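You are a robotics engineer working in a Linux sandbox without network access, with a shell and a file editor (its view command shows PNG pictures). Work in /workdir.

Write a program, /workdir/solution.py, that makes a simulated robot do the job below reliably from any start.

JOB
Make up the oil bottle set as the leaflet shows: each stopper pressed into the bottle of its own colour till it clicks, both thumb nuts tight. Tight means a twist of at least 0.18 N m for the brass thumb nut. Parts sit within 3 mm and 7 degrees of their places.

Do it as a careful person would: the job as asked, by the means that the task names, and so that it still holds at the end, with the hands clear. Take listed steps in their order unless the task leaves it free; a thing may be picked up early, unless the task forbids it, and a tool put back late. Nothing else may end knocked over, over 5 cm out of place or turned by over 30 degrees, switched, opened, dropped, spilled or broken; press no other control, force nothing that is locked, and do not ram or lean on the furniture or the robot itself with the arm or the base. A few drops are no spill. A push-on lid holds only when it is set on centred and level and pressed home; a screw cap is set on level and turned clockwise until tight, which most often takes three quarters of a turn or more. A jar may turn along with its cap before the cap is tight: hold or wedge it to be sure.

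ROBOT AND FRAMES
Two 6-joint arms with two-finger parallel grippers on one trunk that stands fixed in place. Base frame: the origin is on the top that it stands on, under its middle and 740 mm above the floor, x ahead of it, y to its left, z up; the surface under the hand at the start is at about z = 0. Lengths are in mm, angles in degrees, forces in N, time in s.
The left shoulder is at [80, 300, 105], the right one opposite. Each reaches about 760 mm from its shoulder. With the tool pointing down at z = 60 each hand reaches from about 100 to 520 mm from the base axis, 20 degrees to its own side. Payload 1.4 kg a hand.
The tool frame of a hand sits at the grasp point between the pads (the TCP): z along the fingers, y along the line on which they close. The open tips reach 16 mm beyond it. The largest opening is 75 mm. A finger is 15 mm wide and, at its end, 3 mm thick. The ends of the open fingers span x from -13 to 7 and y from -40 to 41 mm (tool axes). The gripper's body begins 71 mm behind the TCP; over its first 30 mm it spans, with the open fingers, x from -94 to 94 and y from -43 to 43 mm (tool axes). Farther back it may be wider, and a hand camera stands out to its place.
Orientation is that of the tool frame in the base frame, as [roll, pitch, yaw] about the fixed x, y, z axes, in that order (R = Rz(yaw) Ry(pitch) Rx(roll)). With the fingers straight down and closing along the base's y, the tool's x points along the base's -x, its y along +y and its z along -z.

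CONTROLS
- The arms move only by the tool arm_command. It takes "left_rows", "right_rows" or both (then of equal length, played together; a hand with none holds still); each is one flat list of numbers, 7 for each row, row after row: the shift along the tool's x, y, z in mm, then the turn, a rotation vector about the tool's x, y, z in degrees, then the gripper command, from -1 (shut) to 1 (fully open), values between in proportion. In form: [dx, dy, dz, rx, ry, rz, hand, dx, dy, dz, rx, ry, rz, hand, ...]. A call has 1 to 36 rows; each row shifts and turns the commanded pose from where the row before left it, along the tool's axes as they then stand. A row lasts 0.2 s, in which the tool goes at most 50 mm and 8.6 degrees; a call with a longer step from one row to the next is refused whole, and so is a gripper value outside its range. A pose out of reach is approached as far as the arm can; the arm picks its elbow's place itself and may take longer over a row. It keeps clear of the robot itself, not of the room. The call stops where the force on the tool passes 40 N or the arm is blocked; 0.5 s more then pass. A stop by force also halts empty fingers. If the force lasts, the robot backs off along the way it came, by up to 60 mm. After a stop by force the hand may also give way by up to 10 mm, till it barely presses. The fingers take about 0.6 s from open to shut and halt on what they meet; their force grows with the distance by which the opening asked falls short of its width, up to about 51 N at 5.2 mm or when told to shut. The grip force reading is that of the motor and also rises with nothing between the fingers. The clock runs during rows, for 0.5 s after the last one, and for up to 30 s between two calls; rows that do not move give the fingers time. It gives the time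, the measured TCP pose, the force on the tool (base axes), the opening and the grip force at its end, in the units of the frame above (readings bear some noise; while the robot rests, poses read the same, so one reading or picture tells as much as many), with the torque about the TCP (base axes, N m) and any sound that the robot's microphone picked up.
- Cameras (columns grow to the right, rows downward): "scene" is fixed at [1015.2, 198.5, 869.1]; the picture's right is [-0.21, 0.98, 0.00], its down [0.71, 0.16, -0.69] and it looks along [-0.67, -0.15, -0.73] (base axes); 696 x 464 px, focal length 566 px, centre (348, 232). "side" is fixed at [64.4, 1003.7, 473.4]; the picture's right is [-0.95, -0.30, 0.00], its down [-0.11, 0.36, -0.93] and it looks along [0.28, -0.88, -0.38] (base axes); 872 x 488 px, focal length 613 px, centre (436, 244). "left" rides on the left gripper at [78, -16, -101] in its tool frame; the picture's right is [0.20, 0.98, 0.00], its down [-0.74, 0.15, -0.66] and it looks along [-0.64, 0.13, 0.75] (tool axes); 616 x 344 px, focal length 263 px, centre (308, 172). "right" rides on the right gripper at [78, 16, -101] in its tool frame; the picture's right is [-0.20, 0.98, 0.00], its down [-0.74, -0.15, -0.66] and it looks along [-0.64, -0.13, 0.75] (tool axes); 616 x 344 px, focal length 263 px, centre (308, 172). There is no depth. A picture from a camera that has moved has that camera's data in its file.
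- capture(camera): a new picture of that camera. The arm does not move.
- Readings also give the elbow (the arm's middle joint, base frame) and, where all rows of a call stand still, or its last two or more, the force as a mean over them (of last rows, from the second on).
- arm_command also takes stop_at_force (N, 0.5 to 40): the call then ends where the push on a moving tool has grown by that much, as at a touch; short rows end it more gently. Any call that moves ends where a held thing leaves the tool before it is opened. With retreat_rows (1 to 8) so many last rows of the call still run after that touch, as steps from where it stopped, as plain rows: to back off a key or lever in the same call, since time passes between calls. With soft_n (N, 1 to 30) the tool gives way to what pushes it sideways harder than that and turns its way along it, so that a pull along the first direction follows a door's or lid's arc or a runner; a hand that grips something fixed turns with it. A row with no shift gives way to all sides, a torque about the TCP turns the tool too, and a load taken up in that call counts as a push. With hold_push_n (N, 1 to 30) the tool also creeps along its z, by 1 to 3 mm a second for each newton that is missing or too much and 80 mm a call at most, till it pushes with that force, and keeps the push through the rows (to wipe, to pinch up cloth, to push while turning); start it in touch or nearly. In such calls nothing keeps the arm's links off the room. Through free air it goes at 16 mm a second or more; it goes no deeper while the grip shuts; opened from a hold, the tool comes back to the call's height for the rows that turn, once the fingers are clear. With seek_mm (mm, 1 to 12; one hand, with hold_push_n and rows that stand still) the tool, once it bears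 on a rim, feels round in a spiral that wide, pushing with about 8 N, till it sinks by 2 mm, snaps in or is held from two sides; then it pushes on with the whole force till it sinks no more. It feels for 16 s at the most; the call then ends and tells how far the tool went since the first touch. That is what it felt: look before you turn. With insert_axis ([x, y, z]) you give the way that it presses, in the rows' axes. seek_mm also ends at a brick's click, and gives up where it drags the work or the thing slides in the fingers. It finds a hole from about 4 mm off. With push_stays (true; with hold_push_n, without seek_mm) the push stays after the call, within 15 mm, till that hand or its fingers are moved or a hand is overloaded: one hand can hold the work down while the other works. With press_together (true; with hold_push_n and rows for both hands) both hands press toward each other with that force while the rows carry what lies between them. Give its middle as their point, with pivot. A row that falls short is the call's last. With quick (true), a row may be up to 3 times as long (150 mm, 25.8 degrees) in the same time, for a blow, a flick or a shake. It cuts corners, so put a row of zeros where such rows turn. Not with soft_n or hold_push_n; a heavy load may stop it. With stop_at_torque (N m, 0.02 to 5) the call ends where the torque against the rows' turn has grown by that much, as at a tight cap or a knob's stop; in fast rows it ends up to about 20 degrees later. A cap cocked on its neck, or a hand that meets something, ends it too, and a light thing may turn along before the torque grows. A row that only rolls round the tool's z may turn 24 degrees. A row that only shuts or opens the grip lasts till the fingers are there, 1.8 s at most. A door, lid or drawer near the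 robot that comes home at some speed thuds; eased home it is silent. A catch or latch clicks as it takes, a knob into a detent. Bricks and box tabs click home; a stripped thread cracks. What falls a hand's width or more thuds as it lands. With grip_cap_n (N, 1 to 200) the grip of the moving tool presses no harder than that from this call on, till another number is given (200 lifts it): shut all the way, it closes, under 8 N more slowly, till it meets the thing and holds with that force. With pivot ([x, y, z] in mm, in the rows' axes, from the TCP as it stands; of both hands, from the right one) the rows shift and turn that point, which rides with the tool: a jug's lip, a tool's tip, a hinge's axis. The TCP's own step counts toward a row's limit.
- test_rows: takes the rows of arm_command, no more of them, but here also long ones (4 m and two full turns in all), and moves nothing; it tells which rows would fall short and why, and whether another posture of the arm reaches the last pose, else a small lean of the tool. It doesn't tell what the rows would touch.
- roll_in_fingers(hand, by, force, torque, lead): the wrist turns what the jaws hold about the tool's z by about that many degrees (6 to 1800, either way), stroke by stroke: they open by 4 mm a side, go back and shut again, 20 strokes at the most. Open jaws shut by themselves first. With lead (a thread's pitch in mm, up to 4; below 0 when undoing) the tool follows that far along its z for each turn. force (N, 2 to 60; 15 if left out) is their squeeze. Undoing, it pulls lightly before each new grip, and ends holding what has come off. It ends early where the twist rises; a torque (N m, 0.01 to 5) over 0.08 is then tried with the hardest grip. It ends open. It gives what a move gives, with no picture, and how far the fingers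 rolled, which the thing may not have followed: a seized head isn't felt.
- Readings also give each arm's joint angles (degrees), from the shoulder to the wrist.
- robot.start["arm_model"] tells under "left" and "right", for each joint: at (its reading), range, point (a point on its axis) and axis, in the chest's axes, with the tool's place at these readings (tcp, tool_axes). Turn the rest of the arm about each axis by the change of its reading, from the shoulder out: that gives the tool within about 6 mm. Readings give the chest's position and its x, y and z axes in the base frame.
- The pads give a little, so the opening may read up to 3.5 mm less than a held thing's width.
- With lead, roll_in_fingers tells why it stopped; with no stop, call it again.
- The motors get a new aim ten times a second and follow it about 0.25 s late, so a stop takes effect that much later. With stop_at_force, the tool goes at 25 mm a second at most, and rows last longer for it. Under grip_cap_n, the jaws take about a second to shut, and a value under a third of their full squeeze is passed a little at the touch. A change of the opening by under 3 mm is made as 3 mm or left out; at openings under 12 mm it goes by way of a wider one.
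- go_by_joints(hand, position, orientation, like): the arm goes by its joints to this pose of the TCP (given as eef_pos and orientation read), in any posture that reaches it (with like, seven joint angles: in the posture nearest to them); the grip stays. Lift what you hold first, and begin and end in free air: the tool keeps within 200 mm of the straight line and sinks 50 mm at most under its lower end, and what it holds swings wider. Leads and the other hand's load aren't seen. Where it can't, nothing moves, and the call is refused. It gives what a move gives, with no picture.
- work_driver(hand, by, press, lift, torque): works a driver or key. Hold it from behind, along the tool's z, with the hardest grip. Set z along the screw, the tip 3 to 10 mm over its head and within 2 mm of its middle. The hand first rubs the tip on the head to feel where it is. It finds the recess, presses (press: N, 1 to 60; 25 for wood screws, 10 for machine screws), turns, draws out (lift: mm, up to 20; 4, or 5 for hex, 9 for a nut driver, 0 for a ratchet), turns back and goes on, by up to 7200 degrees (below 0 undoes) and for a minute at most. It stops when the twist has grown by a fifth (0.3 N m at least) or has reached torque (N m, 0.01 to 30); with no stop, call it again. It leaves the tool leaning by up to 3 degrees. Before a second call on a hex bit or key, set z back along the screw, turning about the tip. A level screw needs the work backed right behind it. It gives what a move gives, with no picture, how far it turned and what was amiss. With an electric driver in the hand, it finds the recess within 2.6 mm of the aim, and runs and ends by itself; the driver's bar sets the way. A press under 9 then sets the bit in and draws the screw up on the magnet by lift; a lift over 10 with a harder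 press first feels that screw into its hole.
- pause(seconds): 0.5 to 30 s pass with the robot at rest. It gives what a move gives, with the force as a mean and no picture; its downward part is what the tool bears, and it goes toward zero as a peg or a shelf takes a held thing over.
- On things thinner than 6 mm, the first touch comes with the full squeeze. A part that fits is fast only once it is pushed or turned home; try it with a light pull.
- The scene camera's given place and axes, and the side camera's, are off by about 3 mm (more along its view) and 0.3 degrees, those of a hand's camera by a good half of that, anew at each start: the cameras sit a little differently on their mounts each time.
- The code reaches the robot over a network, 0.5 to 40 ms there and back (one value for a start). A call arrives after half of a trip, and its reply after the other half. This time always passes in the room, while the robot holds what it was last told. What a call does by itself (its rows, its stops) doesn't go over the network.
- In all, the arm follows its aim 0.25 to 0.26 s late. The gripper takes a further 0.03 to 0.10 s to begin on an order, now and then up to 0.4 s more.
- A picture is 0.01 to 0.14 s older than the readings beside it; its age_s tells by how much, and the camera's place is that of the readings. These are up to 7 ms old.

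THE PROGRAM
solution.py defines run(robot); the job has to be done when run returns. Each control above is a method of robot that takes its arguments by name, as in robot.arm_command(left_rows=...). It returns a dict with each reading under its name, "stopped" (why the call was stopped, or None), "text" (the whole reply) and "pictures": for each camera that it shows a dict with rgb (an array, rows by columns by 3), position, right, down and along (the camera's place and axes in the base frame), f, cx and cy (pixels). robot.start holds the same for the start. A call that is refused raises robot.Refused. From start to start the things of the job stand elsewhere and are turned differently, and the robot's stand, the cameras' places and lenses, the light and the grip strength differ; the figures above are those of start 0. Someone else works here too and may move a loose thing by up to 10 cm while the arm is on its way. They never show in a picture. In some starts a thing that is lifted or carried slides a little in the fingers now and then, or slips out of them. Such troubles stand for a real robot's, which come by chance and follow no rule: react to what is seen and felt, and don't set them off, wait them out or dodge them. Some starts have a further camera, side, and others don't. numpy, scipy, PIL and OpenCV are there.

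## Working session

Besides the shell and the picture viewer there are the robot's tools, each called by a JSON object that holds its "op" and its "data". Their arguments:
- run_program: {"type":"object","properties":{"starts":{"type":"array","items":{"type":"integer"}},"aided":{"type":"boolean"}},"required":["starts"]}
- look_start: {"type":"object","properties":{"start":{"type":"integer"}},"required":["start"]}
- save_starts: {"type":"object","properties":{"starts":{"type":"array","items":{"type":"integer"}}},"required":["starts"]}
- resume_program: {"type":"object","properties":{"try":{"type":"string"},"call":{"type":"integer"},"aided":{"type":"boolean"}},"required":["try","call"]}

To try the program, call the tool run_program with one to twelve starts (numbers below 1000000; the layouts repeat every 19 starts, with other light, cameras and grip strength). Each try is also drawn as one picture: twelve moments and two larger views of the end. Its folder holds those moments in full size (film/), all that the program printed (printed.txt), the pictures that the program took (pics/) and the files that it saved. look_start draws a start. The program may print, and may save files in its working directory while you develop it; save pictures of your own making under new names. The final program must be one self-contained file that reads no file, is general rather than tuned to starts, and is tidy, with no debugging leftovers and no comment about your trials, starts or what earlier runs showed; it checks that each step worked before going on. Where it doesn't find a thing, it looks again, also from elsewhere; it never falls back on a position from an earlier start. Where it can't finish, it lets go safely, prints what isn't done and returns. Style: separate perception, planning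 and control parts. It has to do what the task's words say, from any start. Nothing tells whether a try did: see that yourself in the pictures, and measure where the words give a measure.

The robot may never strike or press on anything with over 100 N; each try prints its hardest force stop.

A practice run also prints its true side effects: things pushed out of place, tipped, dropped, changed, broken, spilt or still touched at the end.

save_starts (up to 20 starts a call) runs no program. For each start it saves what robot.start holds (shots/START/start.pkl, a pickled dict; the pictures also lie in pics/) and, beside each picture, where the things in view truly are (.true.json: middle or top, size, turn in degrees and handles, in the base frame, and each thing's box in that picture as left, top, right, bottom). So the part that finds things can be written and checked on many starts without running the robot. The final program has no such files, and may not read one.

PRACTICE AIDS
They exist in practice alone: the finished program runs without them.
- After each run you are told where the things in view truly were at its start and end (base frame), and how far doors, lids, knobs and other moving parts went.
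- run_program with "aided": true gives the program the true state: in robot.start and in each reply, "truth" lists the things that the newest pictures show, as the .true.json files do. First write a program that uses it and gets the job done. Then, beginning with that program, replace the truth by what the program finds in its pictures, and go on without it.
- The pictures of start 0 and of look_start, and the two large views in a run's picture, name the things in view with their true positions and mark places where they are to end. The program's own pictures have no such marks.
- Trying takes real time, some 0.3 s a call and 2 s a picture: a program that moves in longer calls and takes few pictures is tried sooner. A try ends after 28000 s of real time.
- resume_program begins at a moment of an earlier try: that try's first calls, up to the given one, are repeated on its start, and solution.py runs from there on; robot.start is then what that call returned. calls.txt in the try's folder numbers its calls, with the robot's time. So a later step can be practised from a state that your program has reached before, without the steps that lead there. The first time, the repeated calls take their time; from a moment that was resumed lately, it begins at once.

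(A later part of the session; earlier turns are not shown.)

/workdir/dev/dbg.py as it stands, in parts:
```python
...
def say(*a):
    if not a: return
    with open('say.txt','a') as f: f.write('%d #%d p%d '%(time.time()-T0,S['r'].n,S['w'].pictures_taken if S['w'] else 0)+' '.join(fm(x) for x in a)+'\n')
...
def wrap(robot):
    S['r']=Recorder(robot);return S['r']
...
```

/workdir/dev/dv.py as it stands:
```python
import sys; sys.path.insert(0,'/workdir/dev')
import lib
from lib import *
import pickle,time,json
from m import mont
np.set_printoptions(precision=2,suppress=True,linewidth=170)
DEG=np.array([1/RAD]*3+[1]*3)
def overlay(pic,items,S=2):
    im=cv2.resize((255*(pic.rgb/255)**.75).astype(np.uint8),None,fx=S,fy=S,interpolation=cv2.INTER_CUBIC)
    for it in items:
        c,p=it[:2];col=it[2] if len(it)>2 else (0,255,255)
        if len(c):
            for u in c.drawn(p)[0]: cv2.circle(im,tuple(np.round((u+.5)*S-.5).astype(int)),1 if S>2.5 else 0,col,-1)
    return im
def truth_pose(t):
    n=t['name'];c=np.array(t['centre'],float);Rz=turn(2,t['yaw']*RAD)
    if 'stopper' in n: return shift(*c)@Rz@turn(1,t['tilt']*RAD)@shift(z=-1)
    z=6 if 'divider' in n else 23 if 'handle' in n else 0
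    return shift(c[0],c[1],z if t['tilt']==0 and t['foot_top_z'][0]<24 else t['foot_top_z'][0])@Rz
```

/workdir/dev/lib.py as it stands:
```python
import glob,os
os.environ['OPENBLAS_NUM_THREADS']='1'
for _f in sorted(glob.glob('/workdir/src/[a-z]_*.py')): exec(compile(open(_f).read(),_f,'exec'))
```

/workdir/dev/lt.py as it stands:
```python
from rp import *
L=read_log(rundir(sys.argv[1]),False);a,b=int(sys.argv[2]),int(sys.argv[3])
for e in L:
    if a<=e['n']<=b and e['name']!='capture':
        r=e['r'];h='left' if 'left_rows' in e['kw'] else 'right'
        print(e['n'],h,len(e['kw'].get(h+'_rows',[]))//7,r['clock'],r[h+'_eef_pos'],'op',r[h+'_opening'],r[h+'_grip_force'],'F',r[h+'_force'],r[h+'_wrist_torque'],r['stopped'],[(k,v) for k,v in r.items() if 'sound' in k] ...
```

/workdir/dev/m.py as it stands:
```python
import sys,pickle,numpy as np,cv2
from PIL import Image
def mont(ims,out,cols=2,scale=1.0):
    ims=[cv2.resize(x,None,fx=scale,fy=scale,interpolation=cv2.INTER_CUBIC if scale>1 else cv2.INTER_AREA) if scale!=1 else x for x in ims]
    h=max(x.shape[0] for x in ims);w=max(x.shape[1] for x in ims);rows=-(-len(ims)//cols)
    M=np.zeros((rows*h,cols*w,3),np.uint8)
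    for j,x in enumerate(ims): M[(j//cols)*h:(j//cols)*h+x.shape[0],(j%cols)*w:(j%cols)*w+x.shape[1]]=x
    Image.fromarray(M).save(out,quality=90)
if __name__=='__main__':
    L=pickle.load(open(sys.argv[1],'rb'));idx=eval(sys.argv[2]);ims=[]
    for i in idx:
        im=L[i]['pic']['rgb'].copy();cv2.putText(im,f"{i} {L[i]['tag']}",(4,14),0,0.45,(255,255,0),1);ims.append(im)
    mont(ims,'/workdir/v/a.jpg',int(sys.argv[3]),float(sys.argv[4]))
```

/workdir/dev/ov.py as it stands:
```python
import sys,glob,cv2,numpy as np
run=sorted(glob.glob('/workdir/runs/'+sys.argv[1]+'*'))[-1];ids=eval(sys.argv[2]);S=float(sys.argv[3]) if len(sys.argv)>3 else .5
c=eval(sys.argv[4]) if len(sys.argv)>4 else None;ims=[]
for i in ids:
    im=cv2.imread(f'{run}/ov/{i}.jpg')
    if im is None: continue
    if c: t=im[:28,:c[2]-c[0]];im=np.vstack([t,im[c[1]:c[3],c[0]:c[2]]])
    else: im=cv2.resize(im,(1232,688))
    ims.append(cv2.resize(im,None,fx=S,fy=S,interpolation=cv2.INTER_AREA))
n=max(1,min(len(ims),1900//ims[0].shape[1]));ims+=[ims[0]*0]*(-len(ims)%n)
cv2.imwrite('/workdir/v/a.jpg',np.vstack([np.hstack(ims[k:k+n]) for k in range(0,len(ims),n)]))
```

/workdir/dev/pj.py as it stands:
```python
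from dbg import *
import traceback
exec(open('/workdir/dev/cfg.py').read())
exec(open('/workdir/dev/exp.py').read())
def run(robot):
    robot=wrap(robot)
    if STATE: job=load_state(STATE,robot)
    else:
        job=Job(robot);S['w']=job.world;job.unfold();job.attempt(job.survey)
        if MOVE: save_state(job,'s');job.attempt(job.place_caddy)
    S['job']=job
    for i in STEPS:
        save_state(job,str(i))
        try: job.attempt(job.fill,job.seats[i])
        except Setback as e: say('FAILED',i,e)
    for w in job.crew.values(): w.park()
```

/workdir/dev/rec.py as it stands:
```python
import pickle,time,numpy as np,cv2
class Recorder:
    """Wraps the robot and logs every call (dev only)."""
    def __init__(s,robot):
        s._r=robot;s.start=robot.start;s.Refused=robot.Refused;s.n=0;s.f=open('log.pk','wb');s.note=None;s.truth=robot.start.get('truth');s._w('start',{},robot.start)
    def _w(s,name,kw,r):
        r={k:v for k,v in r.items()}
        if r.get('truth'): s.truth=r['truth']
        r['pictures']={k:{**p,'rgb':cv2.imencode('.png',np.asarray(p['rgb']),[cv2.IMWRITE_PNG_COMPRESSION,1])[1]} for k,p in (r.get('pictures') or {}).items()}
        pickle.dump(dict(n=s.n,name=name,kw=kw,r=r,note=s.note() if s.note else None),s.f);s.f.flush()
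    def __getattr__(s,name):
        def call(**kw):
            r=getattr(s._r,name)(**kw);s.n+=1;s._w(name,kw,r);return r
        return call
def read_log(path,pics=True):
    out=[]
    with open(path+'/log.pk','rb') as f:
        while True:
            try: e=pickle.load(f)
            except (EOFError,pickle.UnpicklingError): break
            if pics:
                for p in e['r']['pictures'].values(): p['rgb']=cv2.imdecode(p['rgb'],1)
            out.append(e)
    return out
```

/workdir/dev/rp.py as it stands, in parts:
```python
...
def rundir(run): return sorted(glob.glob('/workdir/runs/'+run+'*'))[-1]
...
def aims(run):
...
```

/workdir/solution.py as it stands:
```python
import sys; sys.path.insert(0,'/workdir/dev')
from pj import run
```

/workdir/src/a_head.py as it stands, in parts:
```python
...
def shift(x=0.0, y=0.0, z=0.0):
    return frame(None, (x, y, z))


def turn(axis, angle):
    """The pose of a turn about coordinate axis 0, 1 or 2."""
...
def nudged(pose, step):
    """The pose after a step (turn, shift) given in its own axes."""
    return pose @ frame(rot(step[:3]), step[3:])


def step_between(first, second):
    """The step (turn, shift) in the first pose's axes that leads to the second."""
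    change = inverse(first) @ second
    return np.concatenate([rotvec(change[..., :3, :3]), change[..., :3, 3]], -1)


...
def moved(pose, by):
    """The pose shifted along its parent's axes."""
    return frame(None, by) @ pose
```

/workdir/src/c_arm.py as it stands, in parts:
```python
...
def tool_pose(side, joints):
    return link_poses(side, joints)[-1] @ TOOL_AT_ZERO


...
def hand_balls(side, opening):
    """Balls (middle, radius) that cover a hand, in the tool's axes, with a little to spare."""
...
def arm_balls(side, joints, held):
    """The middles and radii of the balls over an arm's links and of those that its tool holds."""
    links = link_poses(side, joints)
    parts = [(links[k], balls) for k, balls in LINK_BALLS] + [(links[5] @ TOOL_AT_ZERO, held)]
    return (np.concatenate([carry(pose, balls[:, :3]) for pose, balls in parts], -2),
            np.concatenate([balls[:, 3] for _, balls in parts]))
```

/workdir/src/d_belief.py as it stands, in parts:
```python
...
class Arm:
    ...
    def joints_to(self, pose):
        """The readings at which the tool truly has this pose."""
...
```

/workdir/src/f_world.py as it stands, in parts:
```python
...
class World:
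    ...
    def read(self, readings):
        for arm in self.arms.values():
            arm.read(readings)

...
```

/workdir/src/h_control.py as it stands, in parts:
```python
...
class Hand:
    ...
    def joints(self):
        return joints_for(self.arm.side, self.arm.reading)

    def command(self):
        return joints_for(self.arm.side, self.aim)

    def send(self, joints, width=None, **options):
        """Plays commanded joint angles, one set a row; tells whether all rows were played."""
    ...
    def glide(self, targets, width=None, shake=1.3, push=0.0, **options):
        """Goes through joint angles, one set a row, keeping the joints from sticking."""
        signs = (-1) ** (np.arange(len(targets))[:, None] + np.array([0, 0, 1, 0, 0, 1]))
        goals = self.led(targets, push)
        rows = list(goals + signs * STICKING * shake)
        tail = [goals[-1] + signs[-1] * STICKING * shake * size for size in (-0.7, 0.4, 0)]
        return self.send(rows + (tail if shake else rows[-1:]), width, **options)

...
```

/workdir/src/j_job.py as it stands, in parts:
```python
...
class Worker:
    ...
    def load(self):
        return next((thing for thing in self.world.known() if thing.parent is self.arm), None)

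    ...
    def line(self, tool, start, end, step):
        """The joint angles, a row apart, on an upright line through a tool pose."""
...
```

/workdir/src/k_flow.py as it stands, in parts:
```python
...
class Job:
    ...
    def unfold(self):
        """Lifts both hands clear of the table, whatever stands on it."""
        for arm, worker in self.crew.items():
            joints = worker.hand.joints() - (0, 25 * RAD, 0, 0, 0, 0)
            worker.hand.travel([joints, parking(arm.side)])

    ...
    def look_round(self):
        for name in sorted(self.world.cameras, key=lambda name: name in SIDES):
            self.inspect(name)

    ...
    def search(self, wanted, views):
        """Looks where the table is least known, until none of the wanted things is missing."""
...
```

```bash
cd /workdir; cut -c1-230 runs/026*/say.txt
```

```text
37 #19 p7 == collar right 4.4 to black bottle [0.0 0.0 94.5] hold [-10.5 6.0 119.6 -0.2 0.4 15.6]
43 #26 p10 gripped collar opening 37.4 off [0.1 -0.0 -0.2 -0.8 -1.0 -0.7]
53 #34 p15    miss [-0.4 -1.0 -1.3 1.8 -3.3 60.7] F [-0.1 -0.3 0.2]
57 #37 p16    miss [0.0 -0.1 -0.0 0.4 1.1 37.8] F [-0.7 -0.9 -0.5]
60 #39 p17    miss [-0.2 0.0 -0.2 0.9 0.2 26.5] F [0.2 0.4 1.4]
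60 #39 p17   gate 33.5 height 26.5
63 #41 p18    miss [-0.1 -0.2 -0.2 0.2 -1.6 3.3] F [0.2 -0.2 0.1]
63 #41 p18   down 3.3
67 #45 p19 released collar 0.93 [-0.0 -0.0 -0.0 0.3 -1.7 -0.0]
77 #50 p20 == black stopper left 6.8 to black bottle [0.0 0.0 128.0] hold [0.0 -42.0 0.0 -4.8 0.0 11.8]
82 #57 p23 gripped black stopper opening 25.5 off [0.0 0.1 -0.2 0.8 0.1 -0.6]
102 #67 p29    miss [-0.7 2.2 -0.3 3.7 3.8 42.6] F [-0.8 0.2 -0.3]
106 #70 p30    miss [-0.1 0.1 0.4 -0.3 -1.4 18.7] F [-0.2 -0.1 -0.4]
109 #72 p31    miss [0.3 0.0 0.5 -0.0 0.2 7.8] F [-0.1 1.2 0.0]
109 #72 p31   gate 16 height 7.8
111 #74 p32    miss [-0.4 -0.1 0.2 0.8 -0.4 3.4] F [-0.3 -0.5 0.8]
111 #74 p32   down 3.4
113 #76 p33    miss [0.1 5.2 0.5 1.6 0.2 3.4] F [-0.4 0.9 3.4]
113 #76 p33 push 4 z 136.1 clicks 0 [([377.0, -157.0, 131.0], -159.0, 3)] []
116 #78 p34    miss [0.1 5.6 0.8 2.3 0.5 3.4] F [0.0 -1.8 8.1]
116 #78 p34 push 8 z 134.7 clicks 0 [([377.0, -156.0, 131.0], -159.0, 3)] []
119 #80 p35    miss [0.9 5.5 1.4 2.2 1.0 2.6] F [-0.1 0.0 12.5]
119 #80 p35 push 12 z 132.5 clicks 0 [([377.0, -155.0, 130.0], -159.0, 1)] []
121 #81 p35 stopped in row 6 (left hand): the arm was blocked; the commanded pose is now the measured one
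121 #81 p35 SETBACK the left arm was stopped in row 6 (left hand): the arm was blocked; the commanded pose is now the measured one
160 #97 p46    miss [2.8 0.1 0.3 -15.8 18.8 40.2] F [1.7 -2.1 0.2]
168 #103 p50    miss [4.7 -0.5 -0.2 -3.8 11.8 34.3] F [0.4 -0.4 2.5]
173 #108 p54 SETBACK the black bottle isn't where it was
215 #121 p62    miss [-5.5 2.7 -4.2 -47.1 -31.0 6.5] F [0.0 1.8 -0.8]
220 #125 p65    miss [0.3 -1.2 -0.9 -0.1 -4.7 7.7] F [-1.6 -0.7 4.1]
220 #125 p65   down 2.9
224 #129 p66 released black stopper False [0.9 0.0 -0.4 2.4 -7.1 6.2]
225 #129 p66 search ['black stopper']
233 #131 p67 SETBACK no way found to take the next part to its place
245 #138 p73 SETBACK no way found to take the next part to its place
255 #144 p79 SETBACK no way found to take the next part to its place
265 #150 p85 SETBACK no way found to take the next part to its place
265 #150 p85 FAILED 10 gave up
265 #150 p85 SETBACK no way found to take the next part to its place
271 #156 p91 SETBACK no way found to take the next part to its place
276 #162 p97 SETBACK no way found to take the next part to its place
281 #168 p103 SETBACK no way found to take the next part to its place
287 #174 p109 SETBACK no way found to take the next part to its place
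292 #180 p115 SETBACK no way found to take the next part to its place
292 #180 p115 FAILED 7 gave up
298 #183 p116 == green stopper left 7.2 to green bottle [0.0 0.0 128.0] hold [0.0 -72.0 0.0 -6.0 0.0 8.9]
306 #195 p121 gripped green stopper opening 0.0 off [-0.0 -0.1 0.2 22.5 0.2 0.0]
307 #196 p121 SETBACK the green stopper isn't in the fingers
325 #207 p128 == green stopper left 20.2 to None [330.0 20.0 12.4] hold [0.0 -42.0 0.0 -4.8 0.0 11.8]
330 #215 p131 gripped green stopper opening 0.0 off [1.3 0.8 0.1 35.6 -1.3 -14.3]
331 #216 p131 SETBACK the green stopper isn't in the fingers
344 #224 p137 == green stopper left 16.1 to green bottle [0.0 0.0 128.0] hold [-9.4 -71.6 -13.0 -5.8 1.6 8.9]
358 #235 p141 gripped green stopper opening 24.1 off [0.1 -0.1 -0.4 12.0 0.2 -0.2]
375 #245 p147    miss [0.7 1.5 1.2 -0.8 9.2 39.0] F [-0.1 2.0 -0.7]
379 #248 p148    miss [0.3 0.1 0.0 0.9 2.7 22.8] F [0.3 -0.5 0.5]
382 #250 p149    miss [0.1 0.1 -0.0 -0.4 2.0 19.8] F [0.5 -1.6 0.4]
385 #252 p150    miss [0.2 0.3 0.1 -0.8 2.2 18.1] F [2.4 -5.3 0.3]
388 #254 p151    miss [0.4 -1.5 -0.1 1.1 1.1 16.8] F [0.8 0.9 0.6]
391 #258 p155    miss [0.0 -1.6 -27.3 1.2 0.8 16.7] F [0.8 0.9 0.6]
392 #260 p156    miss [-0.1 -1.7 -26.1 5.2 4.4 16.7] F [1.6 -1.6 1.1]
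392 #260 p156   felt
392 #260 p156   gate 16 height 16.7
396 #263 p157    miss [-0.2 -1.7 -26.9 5.2 4.4 16.6] F [0.6 -0.9 1.2]
400 #265 p158    miss [-0.2 -1.7 -27.2 5.2 4.4 16.6] F [1.7 -1.6 0.2]
403 #267 p159    miss [-0.2 -1.7 -27.3 5.1 4.4 16.6] F [1.5 -1.2 0.9]
404 #269 p160    miss [-0.2 -1.7 -27.4 5.2 4.4 16.6] F [1.5 -1.1 0.4]
407 #273 p164    miss [-0.3 -1.6 -27.1 5.2 4.5 16.6] F [1.5 -1.1 0.4]
408 #275 p165    miss [-0.4 -1.6 -27.2 5.2 4.5 16.6] F [1.3 -1.4 1.6]
408 #275 p165   felt
408 #275 p165   gate 16 height 16.6
412 #278 p166    miss [-0.4 -1.6 -27.3 5.2 4.5 16.6] F [1.3 -1.3 1.3]
416 #280 p167    miss [-0.4 -1.6 -27.3 5.1 4.5 16.6] F [0.3 -0.6 1.1]
421 #282 p168    miss [-0.4 -1.6 -27.3 5.0 4.5 16.6] F [1.0 -0.2 0.7]
422 #284 p169    miss [-0.4 -1.7 -27.3 5.0 4.6 16.6] F [0.6 -1.1 0.6]
425 #288 p173    miss [-0.5 -1.7 -27.2 5.0 4.6 16.6] F [0.6 -1.1 0.6]
427 #290 p174    miss [-0.5 -1.7 -27.3 5.0 4.6 16.6] F [1.0 -1.9 0.8]
427 #290 p174   felt
427 #290 p174   gate 16 height 16.6
431 #293 p175    miss [-0.6 -1.7 -27.4 4.9 4.6 16.6] F [2.0 -1.4 1.5]
436 #295 p176    miss [-0.6 -1.7 -27.4 4.9 4.7 16.5] F [1.4 -0.9 1.2]
440 #297 p177    miss [-0.6 -1.7 -27.3 4.8 4.7 16.5] F [1.3 -1.0 0.7]
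441 #299 p178    miss [-0.6 -1.7 -27.3 4.8 4.7 16.5] F [0.9 -0.4 0.4]
445 #303 p182    miss [-0.6 -1.7 -27.3 4.8 4.7 16.5] F [0.9 -0.4 0.4]
446 #305 p183    miss [-0.7 -1.7 -27.3 4.7 4.8 16.5] F [0.5 -0.8 0.7]
446 #305 p183   felt
446 #305 p183   gate 16 height 16.5
451 #308 p184    miss [-0.7 -1.7 -27.3 4.7 4.8 16.5] F [1.7 -1.6 0.6]
455 #310 p185    miss [-0.7 -1.7 -27.3 4.6 4.9 16.5] F [0.5 -0.3 0.9]
459 #312 p186    miss [-0.7 -1.7 -27.3 4.5 4.8 16.5] F [1.2 -1.1 1.7]
460 #314 p187    miss [-0.7 -1.7 -27.4 4.5 4.9 16.5] F [1.9 -0.3 1.3]
462 #318 p191    miss [-0.8 -1.8 -27.3 4.5 4.9 16.4] F [1.9 -0.3 1.3]
463 #320 p192    miss [-0.8 -1.8 -27.4 4.5 4.9 16.4] F [1.6 -0.5 -0.3]
463 #320 p192   felt
463 #320 p192   gate 16 height 16.4
468 #323 p193    miss [-0.8 -1.8 -27.3 4.5 5.0 16.4] F [0.2 -1.3 1.2]
472 #325 p194    miss [-0.8 -1.8 -27.3 4.4 4.9 16.4] F [1.4 -1.0 0.9]
477 #327 p195    miss [-0.9 -1.8 -27.3 4.3 5.0 16.4] F [1.2 0.4 0.6]
478 #329 p196    miss [-0.9 -1.9 -27.3 4.3 5.1 16.4] F [1.9 -1.0 0.3]
481 #333 p200    miss [-1.0 -1.9 -27.3 4.2 5.1 16.4] F [1.9 -1.0 0.3]
482 #335 p201    miss [-1.0 -1.9 -27.3 4.2 5.2 16.4] F [1.4 -0.4 2.1]
482 #335 p201   felt
482 #335 p201   gate 16 height 16.4
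482 #335 p201 SETBACK the green stopper doesn't go in
503 #346 p207 stopped in row 4 (left hand): the held thing left the tool; the commanded pose is now the measured one
503 #346 p207 SETBACK the left arm was stopped in row 4 (left hand): the held thing left the tool; the commanded pose is now the measured one
512 #353 p213 search ['green stopper']
515 #355 p214 search ['green stopper']
520 #358 p215 search ['black bottle', 'green stopper']
522 #360 p216 search ['black bottle', 'green stopper']
525 #362 p217 search ['black bottle', 'green stopper']
527 #364 p218 search ['black bottle', 'green stopper']
529 #366 p219 search ['black bottle', 'green stopper']
532 #368 p220 search ['black bottle', 'green stopper']
535 #370 p221 SETBACK no way found to take the next part to its place
547 #377 p227 search ['green stopper']
552 #381 p229 SETBACK the green stopper isn't where it was
552 #381 p229 FAILED 11 gave up
```

View /workdir/runs/026_start11/film.png

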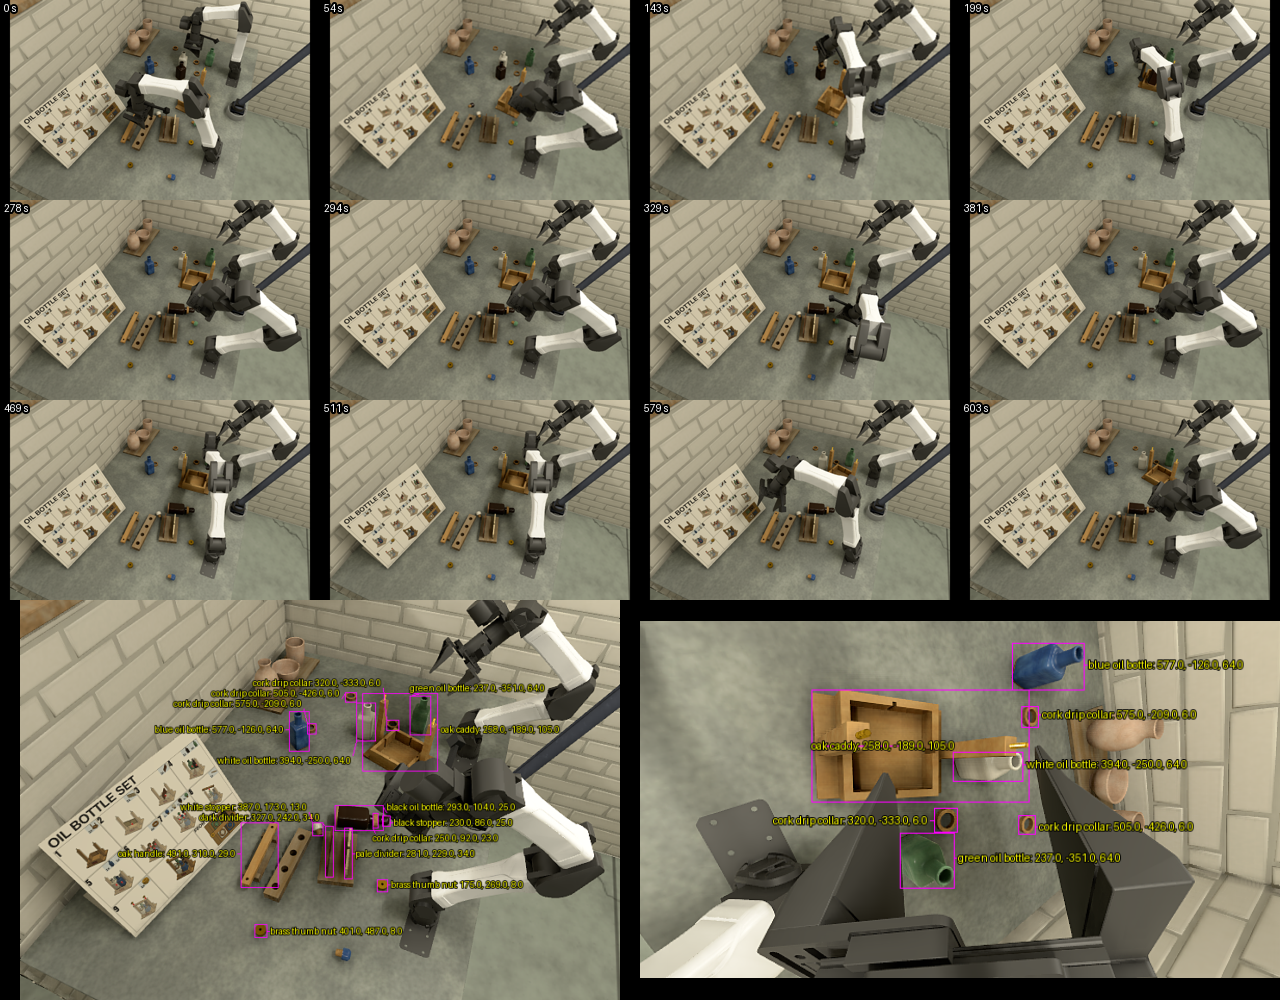

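```bash
cd /workdir; python3 dev/lt.py 026 72 86 1 | cut -c1-420; python3 - <<'E'
import sys; sys.path.insert(0,'dev')
from rp import *
L=read_log(rundir('026'),False)
for e in L:
    t=e['r'].get('text','')
    if any(k in t for k in('click','sound','heard','thud','crack')): print(e['n'],[l for l in t.split('\n') if any(k in l for k in('click','sound','heard','thud','crack'))],[k for k in e['r'] if not k.startswith(('left','right'))])
E
```

```text
73 left 6 162.7 [382.0, -147.0, 137.1] op 25.5 59.7 F [-0.3, -0.5, 0.8] [-0.02, -0.02, -0.01] None [] ["left joints allow a turn about the tool's z of: [70.0, -80.0]"]
75 left 6 164.5 [381.3, -146.5, 136.1] op 25.5 59.3 F [-0.4, 0.9, 3.4] [-0.01, -0.04, -0.02] None [] ["left joints allow a turn about the tool's z of: [150.0, -80.0]"]
77 left 6 166.3 [380.8, -146.5, 134.7] op 25.5 58.2 F [0.0, -1.8, 8.1] [0.0, -0.1, 0.06] None [] ["left joints allow a turn about the tool's z of: [150.0, -80.0]"]
79 left 6 168.3 [380.8, -144.8, 132.5] op 25.5 58.7 F [-0.1, 0.0, 12.5] [0.15, -0.24, -0.03] None [] ["left joints allow a turn about the tool's z of: [150.0, -80.0]", 'heard: snap']
81 left 6 170.7 [381.3, -144.0, 135.9] op 25.8 61.2 F [-1.8, 0.6, 0.4] [-0.08, -0.25, -0.01] stopped in row 6 (left hand): the arm was blocked; the commanded pose is now the measured one [] ["left joints allow a turn about the tool's z of: [70.0, -80.0]", 'stops so far: 1', 'stopped in row 6 (left hand): the arm was blocked; the commanded pose is now the measured one']
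82 left 14 174.0 [376.9, -141.0, 179.8] op 25.8 61.0 F [0.0, 0.5, -2.7] [-0.02, 0.03, 0.0] None [] ["left joints allow a turn about the tool's z of: [60.0, -80.0]", 'stops so far: 1']
85 left 36 182.6 [196.8, 205.5, 295.4] op 25.8 58.0 F [0.4, -0.6, -2.0] [0.22, 0.02, 0.04] None [] ["left joints allow a turn about the tool's z of: [270.0, -20.0]", 'stops so far: 1']
79 ['heard: snap'] ['stopped', 'text', 'clock', 'chest position', 'chest axes', 'heard', 'truth', 'pictures']
346 ['heard: crash, thud'] ['stopped', 'text', 'clock', 'chest position', 'chest axes', 'heard', 'stops so far', 'stopped in row 4 (left hand)', 'truth', 'pictures']
```

```bash
cd /workdir; python3 dev/ov.py 026 "[31,32,35,117,118,119,120,121,131]" .5
```

```text
(no output)
```

View /workdir/v/a.jpg

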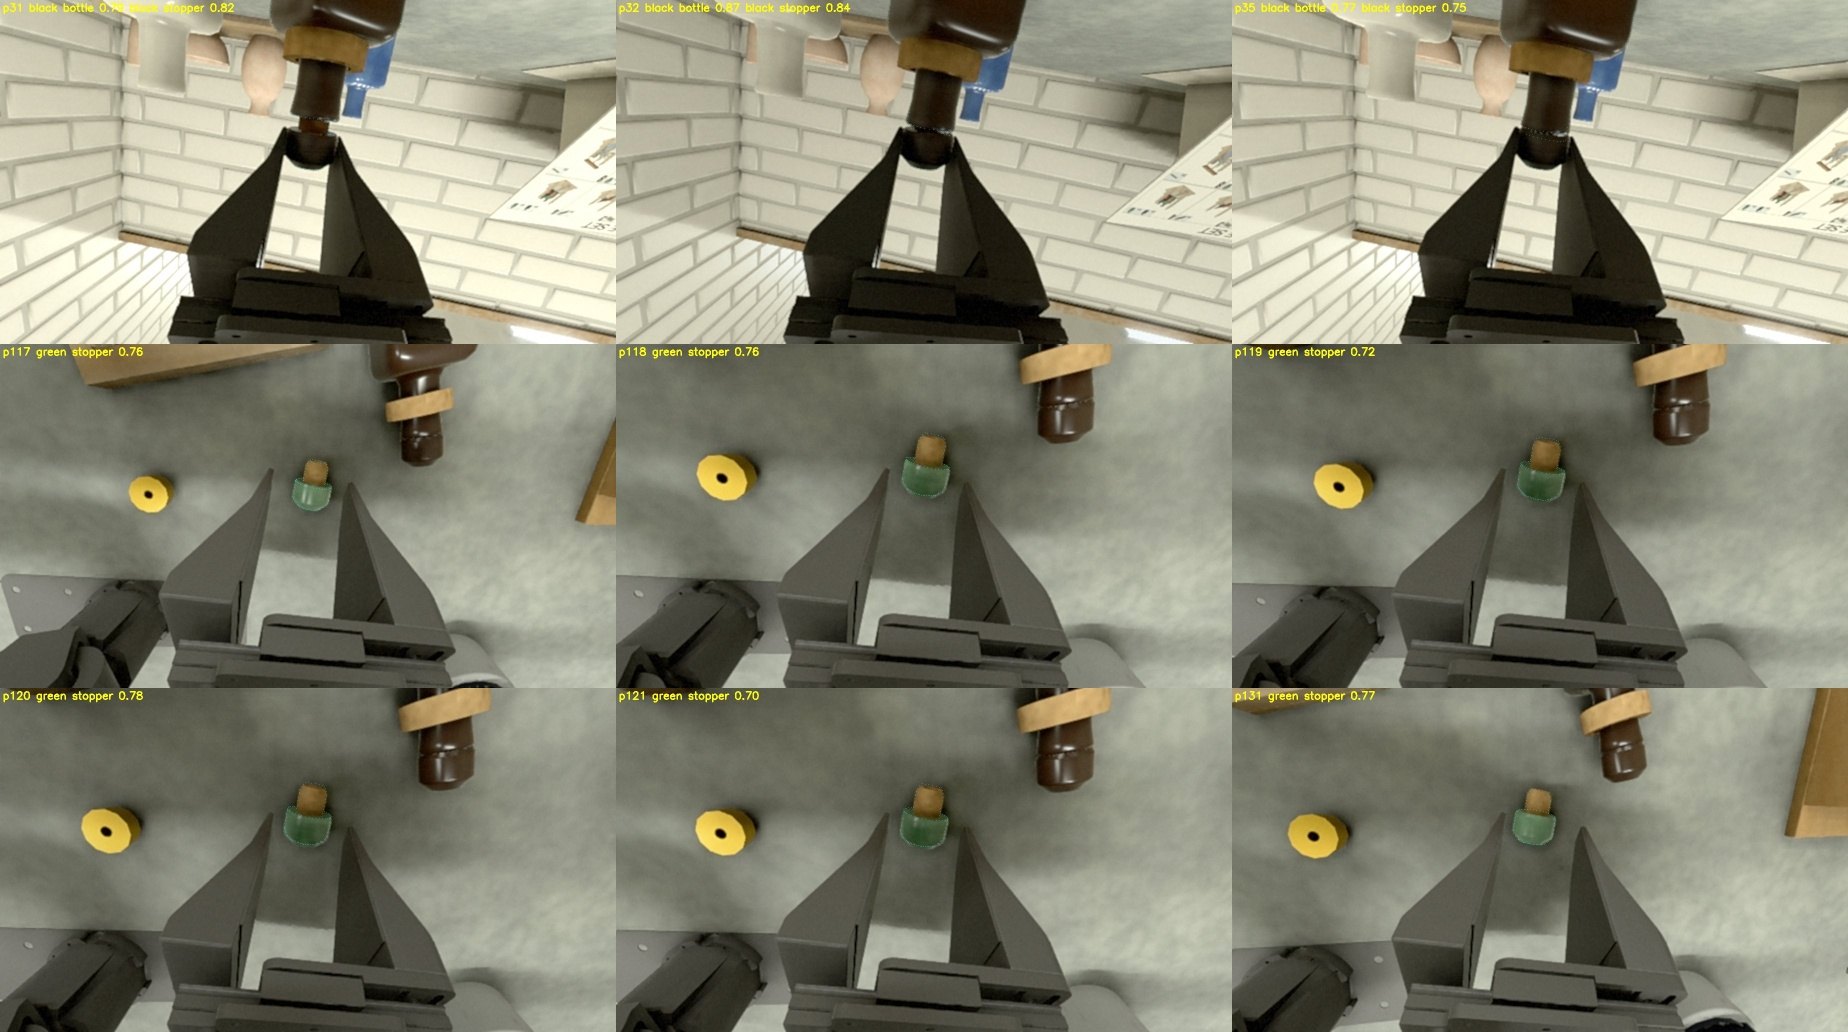

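```bash
cd /workdir; python3 dev/lt.py 026 183 196 1 | cut -c1-330; python3 - <<'E'
import sys; sys.path.insert(0,'dev')
from rp import *
for n,h,Q,q,F,T,r in aims('026'):
    if n in (73,75,77,79,81) or 184<=n<=195:
        a,b=tool_pose(SIDES[h],Q[-1]),tool_pose(SIDES[h],q)
        print(n,'cmd',Q[-1]/RAD,'q',q/RAD,'lead',a[:3,3]-b[:3,3],'%.1f'%(np.linalg.norm(step_between(a,b)[:3])/RAD),F)
E
```

```text
184 left 3 314.1 [202.1, 173.7, 70.3] op 40.1 0.1 F [0.0, 0.3, 1.0] [0.03, 0.02, -0.02] None [] ["left hand out of reach, approached as far as the arm can: row 2 (row 2: the arm would meet the robot's body; short by 9.0 mm and 1.0 degrees)", "left joints allow a turn about the tool's z of: [0.0, -260.0]", 'stops so far: 1']
186 left 14 317.5 [186.9, 169.0, 39.7] op 40.1 0.1 F [-1.0, 0.9, 0.4] [0.0, 0.0, 0.03] None [] ["left joints allow a turn about the tool's z of: [0.0, -110.0]", 'stops so far: 1']
188 left 11 320.4 [189.0, 168.4, 38.3] op 40.1 0.0 F [0.2, -0.4, -0.7] [0.04, 0.0, 0.03] None [] ["left joints allow a turn about the tool's z of: [0.0, -250.0]", 'stops so far: 1']
190 left 10 323.1 [189.7, 167.9, 39.1] op 40.1 0.0 F [-0.5, 0.2, 0.7] [0.0, 0.02, 0.01] None [] ["left joints allow a turn about the tool's z of: [0.0, -250.0]", 'stops so far: 1']
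192 left 10 324.1 [190.3, 167.8, 36.7] op 40.1 0.0 F [0.6, -0.9, 0.5] [0.03, 0.02, 0.02] None [] ["left hand out of reach, approached as far as the arm can: row 2 (row 2: the arm would meet the robot's body; short by 4.0 mm and 1.0 degrees)", "left joints allow a turn about the tool's z of: [0.0, 0.0]", 'stops so far: 1']
194 left 11 324.9 [190.2, 167.8, 36.7] op 40.1 0.1 F [1.0, -0.5, 0.3] [0.02, 0.0, -0.02] None [] ["left hand out of reach, approached as far as the arm can: row 1 (row 1: the arm would meet the robot's body; short by 6.0 mm and 0.0 degrees)", "left joints allow a turn about the tool's z of: [0.0, 0.0]", 'stops so far: 1']
195 left 4 326.5 [191.3, 167.1, 38.2] op 0.0 46.3 F [-0.3, -0.4, 0.5] [0.01, 0.01, 0.0] None [] ["left joints allow a turn about the tool's z of: [0.0, -250.0]", 'stops so far: 1']
196 left 11 329.2 [191.6, 169.8, 81.4] op 0.0 45.4 F [-0.9, 0.9, 0.1] [0.01, 0.0, 0.04] None [] ["left joints allow a turn about the tool's z of: [0.0, -250.0]", 'stops so far: 1']
73 cmd [-64.74  31.94 -11.74 -67.91  44.97  33.7 ] q [-64.75  31.81 -12.08 -68.1   45.09  33.57] lead [-0.82  1.23 -4.02] 0.6 [-0.3 -0.5  0.8]
75 cmd [-64.77  33.21 -10.86 -65.27  43.69  33.55] q [-64.81  31.78 -11.9  -68.07  45.07  33.3 ] lead [ -7.02   7.73 -27.4 ] 5.3 [-0.4  0.9  3.4]
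77 cmd [-64.78  34.7   -9.76 -62.25  42.17  33.54] q [-64.86  31.86 -11.81 -68.07  45.08  33.32] lead [-15.35  17.75 -53.66] 10.9 [ 0.  -1.8  8.1]
79 cmd [-64.77  36.2   -8.67 -59.23  40.63  33.51] q [-64.87  32.08 -11.87 -67.64  45.33  32.83] lead [-25.02  27.85 -77.57] 16.0 [-0.1  0.  12.5]
81 cmd [-64.76  37.69  -7.58 -56.21  39.09  33.48] q [-64.96  31.74 -11.65 -68.08  46.01  32.58] lead [ -36.02   40.53 -105.22] 22.3 [-1.8  0.6  0.4]
184 cmd [ -74.43  -31.73   56.37  -29.15   17.77 -109.07] q [ -70.53  -32.59   55.87  -29.17   18.84 -113.59] lead [-12.    -4.02  -6.21] 1.5 [0.  0.3 1. ]
186 cmd [ -78.21  -28.78   61.09  -35.56   15.94 -104.7 ] q [ -74.77  -29.59   60.71  -35.1    16.82 -108.68] lead [-10.3   -3.74  -4.75] 1.2 [-1.   0.9  0.4]
188 cmd [ -76.84  -29.34   61.32  -35.94   15.38 -107.4 ] q [ -73.39  -29.74   60.97  -35.74   16.29 -111.31] lead [-10.49  -3.69  -3.8 ] 1.3 [ 0.2 -0.4 -0.7]
190 cmd [ -76.75  -29.23   61.2   -35.96   15.3  -107.39] q [ -73.12  -29.76   60.79  -35.72   16.23 -111.61] lead [-11.08  -3.59  -4.44] 1.4 [-0.5  0.2  0.7]
192 cmd [ -77.06  -25.9    65.88  -43.83   15.27 -107.05] q [ -72.93  -29.34   61.18  -36.47   16.25 -111.78] lead [-12.5   -3.64 -27.64] 1.4 [ 0.6 -0.9  0.5]
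194 cmd [ -76.99  -22.23   69.9   -51.88   15.4  -107.03] q [ -72.97  -29.35   61.18  -36.46   16.25 -111.73] lead [-11.94  -3.32 -49.63] 1.5 [ 1.  -0.5  0.3]
195 cmd [ -76.99  -22.23   69.9   -51.88   15.4  -107.03] q [ -72.95  -29.49   61.04  -36.51   16.56 -111.74] lead [-13.04  -2.62 -51.13] 1.7 [-0.3 -0.4  0.5]
```

```bash
cd /workdir; cat > dev/px.py <<'E'
from dbg import *
def rows_to(aim,poses,w=1):
    R=[]
    for p in poses:
        s=step_between(aim,p);a,b=(s[:3]/RAD).round(2),s[3:].round(1);R+=[*b,*a,w];aim=nudged(aim,np.r_[a*RAD,b])
    return [float(x) for x in R]
def short(r): return [l for l in r['text'].split('\n') if not l.startswith(('left_','right_','chest','clock','left joints'))]
def run(robot):
    robot=wrap(robot);job=Job(robot);w=job.world;S['w']=w;job.unfold();job.look_round()
    arm=w.arms['left'];k=job.crew[arm];hand=k.hand
    q0=np.array([-20,0,0,-40,0,0])*RAD;k.go(q0)
    rng=np.random.default_rng(0);out=[];t0=time.time()
    while len(out)<500:
        q=np.array([rng.uniform(-140,90),rng.uniform(-70,20),rng.uniform(15,84),rng.uniform(-150,-5),rng.uniform(-70,70),rng.uniform(-115,115)])*RAD
        T=tool_pose(1,q)
        if not(0<T[2,3]<260) or T[2,2]>-.1 or (np.hypot(T[0,3]-60,T[1,3]-300)>190 and np.hypot(*T[:2,3])>190): continue
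        qa=hand.command();mid=np.r_[(qa[0]+q[0])/2,qa[1:3],q[3:]]
        Q=np.vstack([np.linspace(qa,mid,11)[1:],np.linspace(mid,q,27)[1:]])
        try: r=robot.test_rows(left_rows=rows_to(hand.aim,tool_pose(1,Q)));out.append((Q,r['text']))
        except robot.Refused as e: say('ref',e);out.append((Q,None))
    pickle.dump(out,open('probe.pkl','wb'));say('probe done',time.time()-t0)
    tool=shift(470,-10,10)@turn(2,-37*RAD)@turn(1,-35*RAD)@POINTING_DOWN
    k.go(arm.joints_to(moved(tool,40*UP)),0);hand.glide(k.line(tool,40,-4,3));say('touch',arm.reading[:3,3],arm.force)
    q=hand.joints()
    def rep(tag,r):
        w.read(r);say(tag,arm.reading[:3,3],'F',arm.force,'lead',hand.aim[:3,3]-arm.reading[:3,3],(hand.command()-hand.joints())/RAD,r['clock'],short(r))
        if r['stopped']: hand.aim=arm.reading.copy()
    def play(tag,P,**o):
        Q=hand.led(np.array([q]*len(P)),np.array(P,float));poses=tool_pose(1,Q);R=rows_to(hand.aim,poses,-1);hand.aim=poses[-1]
        try: rep(tag,robot.arm_command(left_rows=R,**o))
        except robot.Refused as e: say(tag,'refused',e);hand.aim=arm.reading.copy()
    play('ramp',np.linspace(1,30,36));play('back',np.linspace(0,0,3))
    play('fast',[5,10,15,20,25,25,25,20,15,10,5,0]);play('back',[0,0,0])
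    play('hold20',[5,10,15]+[20]*20);
    hand.send([hand.led(q)]*3,0)
    play('hp',[5,10,15,20,25]+[25]*10,hold_push_n=20)
E
printf "import sys; sys.path.insert(0,'/workdir/dev')\nfrom px import run\n" > solution.py
```

```text
(no output)
```

{"op": "run_program", "data": {"starts": [11]}}

```text
start 11: the program ran to its end; ended at 65 s after 516 calls; force stops 0; side effects: none; picture: runs/027_start11/film.png
truly, at the start (base frame, mm): oak caddy middle [239.0, 10.0, 105.0], turned 80.0 degrees; pale divider middle [279.0, 232.0, 34.0], turned -76.0 degrees; dark divider middle [325.0, 244.0, 34.0], turned -76.0 degrees; oak handle middle [491.0, 310.0, 29.0], turned -85.0 degrees; green oil bottle middle [237.0, -351.0, 64.0], turned -1.0 degrees; cork drip collar middle [320.0, -333.0, 6.0], turned 170.0 degrees; black oil bottle middle [376.0, -156.0, 64.0], turned 148.0 degrees; cork drip collar middle [575.0, -209.0, 6.0], turned 136.0 degrees; white oil bottle middle [394.0, -250.0, 64.0], turned -87.0 degrees; cork drip collar middle [505.0, -426.0, 6.0], turned 26.0 degrees; blue oil bottle middle [577.0, -126.0, 64.0], turned 54.0 degrees; cork drip collar middle [286.0, -227.0, 6.0], turned 158.0 degrees; brass thumb nut middle [401.0, 487.0, 8.0], turned 8.0 degrees; brass thumb nut middle [175.0, 269.0, 8.0], turned -36.0 degrees; green stopper middle [191.0, 154.0, 13.0], turned 103.0 degrees; black stopper middle [452.0, 133.0, 14.0], turned 147.0 degrees
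truly, at the end (base frame, mm): oak caddy middle [239.0, 10.0, 105.0], turned 80.0 degrees; pale divider middle [279.0, 232.0, 34.0], turned -76.0 degrees; dark divider middle [325.0, 244.0, 34.0], turned -76.0 degrees; oak handle middle [491.0, 310.0, 29.0], turned -85.0 degrees; green oil bottle middle [237.0, -351.0, 64.0], turned -1.0 degrees; cork drip collar middle [320.0, -333.0, 6.0], turned 170.0 degrees; black oil bottle middle [376.0, -156.0, 64.0], turned 148.0 degrees; cork drip collar middle [575.0, -209.0, 6.0], turned 136.0 degrees; white oil bottle middle [394.0, -250.0, 64.0], turned -87.0 degrees; cork drip collar middle [505.0, -426.0, 6.0], turned 26.0 degrees; blue oil bottle middle [577.0, -126.0, 64.0], turned 54.0 degrees; cork drip collar middle [286.0, -227.0, 6.0], turned 158.0 degrees; brass thumb nut middle [401.0, 487.0, 8.0], turned 8.0 degrees; brass thumb nut middle [175.0, 269.0, 8.0], turned -36.0 degrees; green stopper middle [191.0, 154.0, 13.0], turned 103.0 degrees; black stopper middle [452.0, 133.0, 14.0], turned 147.0 degrees
```

```bash
cd /workdir; cut -c1-400 runs/027*/say.txt | tail -20; python3 - <<'E'
import pickle,glob
o=pickle.load(open(glob.glob('runs/027*/probe.pkl')[0],'rb'))
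for Q,t in o[:8]: print(repr(t)[:500])
E
```

```text
77 #507 p4 probe done 59.87628793716431
80 #509 p4 touch [470.8 -2.0 11.8] [-3.5 2.0 9.5]
85 #510 p4 ramp [471.2 -1.3 12.0] F [0.1 1.1 3.0] lead [-115.6 85.2 -116.3] [0.0 10.6 7.1 16.8 0.4 -0.2] 49.0 ['stops so far: 1', 'stopped in row 36 (left hand): the arm was blocked (hand on something outside); the commanded pose is now the measured one']
86 #511 p4 back [470.9 -1.6 12.0] F [-1.6 1.2 2.1] lead [-0.1 -0.4 -0.2] [0.1 0.1 -0.2 0.1 -0.4 0.0] 50.1 ['stops so far: 1']
87 #512 p4 fast [471.3 -0.6 11.9] F [-3.4 1.1 1.1] lead [-0.5 -1.4 -0.1] [-0.0 0.2 -0.3 0.2 -0.4 0.1] 53.0 ['stops so far: 1']
88 #513 p4 back [471.4 -0.5 12.1] F [-0.4 0.3 1.8] lead [-0.6 -1.5 -0.3] [-0.0 0.2 -0.2 0.1 -0.4 0.1] 54.2 ['stops so far: 1']
90 #514 p4 hold20 [466.9 4.2 5.9] F [-1.1 -0.4 21.4] lead [-69.9 48.9 -81.7] [-0.0 7.1 3.7 10.9 -0.3 0.2] 59.3 ['stops so far: 1']
94 #516 p4 hp [474.5 -3.4 13.9] F [1.1 -0.4 0.8] lead [-98.0 71.7 -105.3] [0.1 8.5 6.8 13.8 0.1 -0.1] 64.9 ['stops so far: 2', 'stopped in row 15 (left hand): the arm was blocked (hand on something outside); the commanded pose is now the measured one']
"left hand would fall short: row 26, 27, 28, 29, 30, 31, 32, 33, 34, 35, 36 (row 26: the arm would meet the robot's body; short by 4.0 mm and 0.0 degrees; no clear posture reaches the last pose from here)"
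'every row is in reach'
"left hand would fall short: row 26, 27, 28, 29, 30, 31, 32, 33, 34, 35, 36 (row 26: the arm would meet the robot's body; short by 25.0 mm and 4.0 degrees; no clear posture reaches the last pose from here)"
'every row is in reach'
"left hand would fall short: row 34, 35, 36 (row 34: the arm would meet the robot's body; short by 12.0 mm and 2.0 degrees; no clear posture reaches the last pose from here; it does with the tool turned by [15.0, -11.0, -23.0] degrees about the base axes)"
"left hand would fall short: row 25, 26, 27, 28, 29, 30, 31, 32, 33, 34, 35, 36 (row 25: the arm would meet the robot's body; short by 4.0 mm and 1.0 degrees; no clear posture reaches the last pose from here)"
'every row is in reach'
"left hand would fall short: row 29, 30, 31, 32, 33, 34, 35, 36 (row 29: the arm would meet the robot's body; short by 6.0 mm and 1.0 degrees; no clear posture reaches the last pose from here)"
```

```bash
cd /workdir; cat > dev/sc1.py <<'E'
from dv import *
import re,glob
o=pickle.load(open(glob.glob('/workdir/runs/027*/probe.pkl')[0],'rb'))
B=[];F=[];why=collections.Counter()
for Q,t in o:
    if t is None: continue
    m=re.search(r'\(row (\d+): ([^;]*); short by ([\d.]+) mm and ([\d.]+)',t)
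    if not m: F.append(Q[-1]);why['ok']+=1;continue
    k=int(m[1])-1;why[m[2]]+=1
    if 'body' not in m[2] and 'itself' not in m[2]: continue
    a,b=tool_pose(1,Q[k-1]),tool_pose(1,Q[k]);L=np.linalg.norm(a[:3,3]-b[:3,3]);f=np.clip(1-float(m[3])/L,0,1)
    B.append(Q[k-1]+f*(Q[k]-Q[k-1]))
B,F=np.array(B),np.array(F);pickle.dump((B,F),open('/workdir/dev/sc.pkl','wb'));print(why)
def gaps(J):
    H=hand_balls(1,75);M,r=arm_balls(1,J,H)
    col=np.hypot(M[...,0]-60,M[...,1]-300)-r;mast=np.hypot(M[...,0],M[...,1])-r
    col[:,:9]=999
    return col,mast,M
col,mast,M=gaps(B)
for q,c,m,mm in list(zip(B,col,mast,M))[:45]:
    T=tool_pose(1,q);print((q/RAD).round(),T[:3,3].round(),'col %.0f #%d z%.0f'%(c.min(),c.argmin(),mm[c.argmin(),2]),'mast %.0f #%d z%.0f'%(m.min(),m.argmin(),mm[m.argmin(),2]))
print(LINK_COUNT)
E
python3 dev/sc1.py
```

```text
Counter({"the arm would meet the robot's body": 322, 'ok': 178})
[ -3. -21.  51.  -8.  26.  35.] [109. 348.  78.] col -5 #9 z354 mast 234 #36 z163
[ -99.    3.   40. -115.   53. -102.] [ 153. -111.  212.] col 102 #9 z345 mast -26 #14 z285
[-43.  -3.  57. -15. -54.  53.] [ 18. 127. 112.] col 67 #9 z324 mast 87 #57 z107
[-87.  10.  44. -31.  -3. -62.] [ 97. 155. -11.] col 107 #57 z-9 mast 32 #16 z108
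[ 51.   2.  44. -11.  60.  57.] [ 36. 468.  92.] col 56 #36 z98 mast 277 #0 z140
[ 53. -22.  63. -39.  58. -86.] [ 11. 509. 111.] col -10 #9 z330 mast 188 #6 z349
[-92.  -8.  13. -33.  -2. 112.] [  5. -58. 202.] col 43 #9 z418 mast -10 #56 z255
[ 36. -16.  41.  -9.   1.  58.] [165. 331.  84.] col 18 #9 z370 mast 222 #6 z359
[-99. -33.  51. -19. -22. -60.] [ 15. 195.  65.] col -34 #9 z352 mast 66 #16 z235
[-69.  -1.  27. -45. -58. -34.] [ 43. -11. 130.] col 86 #9 z378 mast 5 #60 z145
[ 49.  -2.  56. -18.  45. -74.] [ 15. 472.  83.] col 59 #124 z77 mast 269 #6 z369
[-88. -12.  56. -46.  67.  17.] [214. 160.  84.] col 34 #9 z336 mast 41 #16 z163
[ 64.   3.  40. -21.  18. -33.] [ 51. 454.  50.] col 100 #36 z181 mast 279 #0 z140
[-99.  -9.  10.  -9.  56. 106.] [129.  20. 225.] col 32 #9 z425 mast -31 #16 z361
[ 20. -21.  66. -37.  46. -55.] [100. 469.  63.] col -5 #9 z323 mast 227 #6 z352
[-68.  -3.  39. -20.  -7. -21.] [105. 177.  54.] col 58 #36 z175 mast 90 #124 z101
[ 15. -18.  57. -20. -46. -81.] [168. 235.  42.] col 7 #9 z340 mast 236 #6 z355
[-113.  -35.   68.  -81.   55.   -9.] [109.  59. 100.] col -30 #9 z318 mast 20 #124 z143
[-104.  -26.   47.  -95.   29.  -62.] [ 90. -60. 234.] col -24 #9 z362 mast -11 #21 z284
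[-88.  -1.  34. -88. -51.  38.] [-71. -68. 169.] col 85 #9 z366 mast 16 #51 z188
[-92. -42.  44. -25.  55.   2.] [191. 179. 176.] col -28 #10 z356 mast 86 #16 z310
[ 64.  -4.  52. -13.  42. -87.] [-20. 463.  89.] col 61 #124 z103 mast 261 #6 z368
[-97.   0.  33. -68.  20. -69.] [113. -79. 101.] col 93 #9 z365 mast -17 #17 z226
[-66.  -0.  31. -27. -51.  57.] [ 12.  31. 146.] col 91 #9 z369 mast 5 #65 z160
[-31. -35.  56. -27. -25. -79.] [163. 202.  47.] col -30 #9 z342 mast 184 #124 z133
[ -77.    3.   50. -119.  -52.  -86.] [  51. -132.  115.] col 98 #9 z323 mast 15 #124 z116
[-87.  -0.  11. -68. -43.  61.] [ -60. -108.  272.] col 83 #9 z409 mast 3 #29 z327
[-84. -15.  22. -28. -16.  72.] [  1.  22. 178.] col 14 #9 z408 mast -3 #119 z251
[-93.   3.  50. -14.  18. -63.] [145. 223.  51.] col 59 #114 z83 mast 31 #14 z152
[ 15. -31.  66. -30.  50. -90.] [123. 477.  92.] col -44 #9 z322 mast 227 #6 z330
[-26. -30.  54. -27. -29. -53.] [146. 203.  49.] col -39 #9 z347 mast 180 #124 z148
[-72.  11.  17. -38. -67. -61.] [ 27. -50. 123.] col 144 #9 z368 mast 14 #73 z131
[ 48. -27.  55. -15.  42. -24.] [ 10. 431. 106.] col -27 #9 z346 mast 179 #6 z341
[-51.  -2.  61. -51.  38. -23.] [226. 282.   3.] col 57 #36 z108 mast 192 #13 z190
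[-99.   3.  28. -50.  68.  46.] [153. -19. 132.] col 103 #9 z370 mast -29 #17 z227
[-34.   1.  60. -19.  43. -41.] [180. 380.  75.] col 54 #123 z51 mast 233 #8 z346
[ -9.  -0.  60. -25.  36. -35.] [135. 408.  50.] col 53 #119 z80 mast 259 #6 z369
[-85.  -2.   4. -22. -23.  37.] [ -6.  -4. 206.] col 66 #9 z426 mast -11 #41 z288
[-67. -34.  48. -23.  52.  -5.] [226. 251. 144.] col -30 #9 z358 mast 136 #16 z259
[-81.  -0.   6. -10. -65.  72.] [-65.  14. 296.] col 79 #9 z418 mast -9 #41 z337
[-107.  -23.   56.  -16.   49.  108.] [122. 171.  56.] col -12 #9 z344 mast 67 #16 z174
[ 62. -28.  59.  -5. -59.  48.] [226. 273. 157.] col -33 #9 z338 mast 159 #6 z338
[-23.  11.  52. -13. -44.  77.] [ 97. 124.  77.] col 62 #130 z86 mast 143 #61 z100
[-105.   -6.   46. -141.   36.  -62.] [  79. -123.  269.] col 61 #9 z349 mast -25 #20 z272
[-108.  -16.   22.  -73.   25.  -80.] [ 44. -98. 306.] col 7 #9 z408 mast -17 #18 z343
18
```

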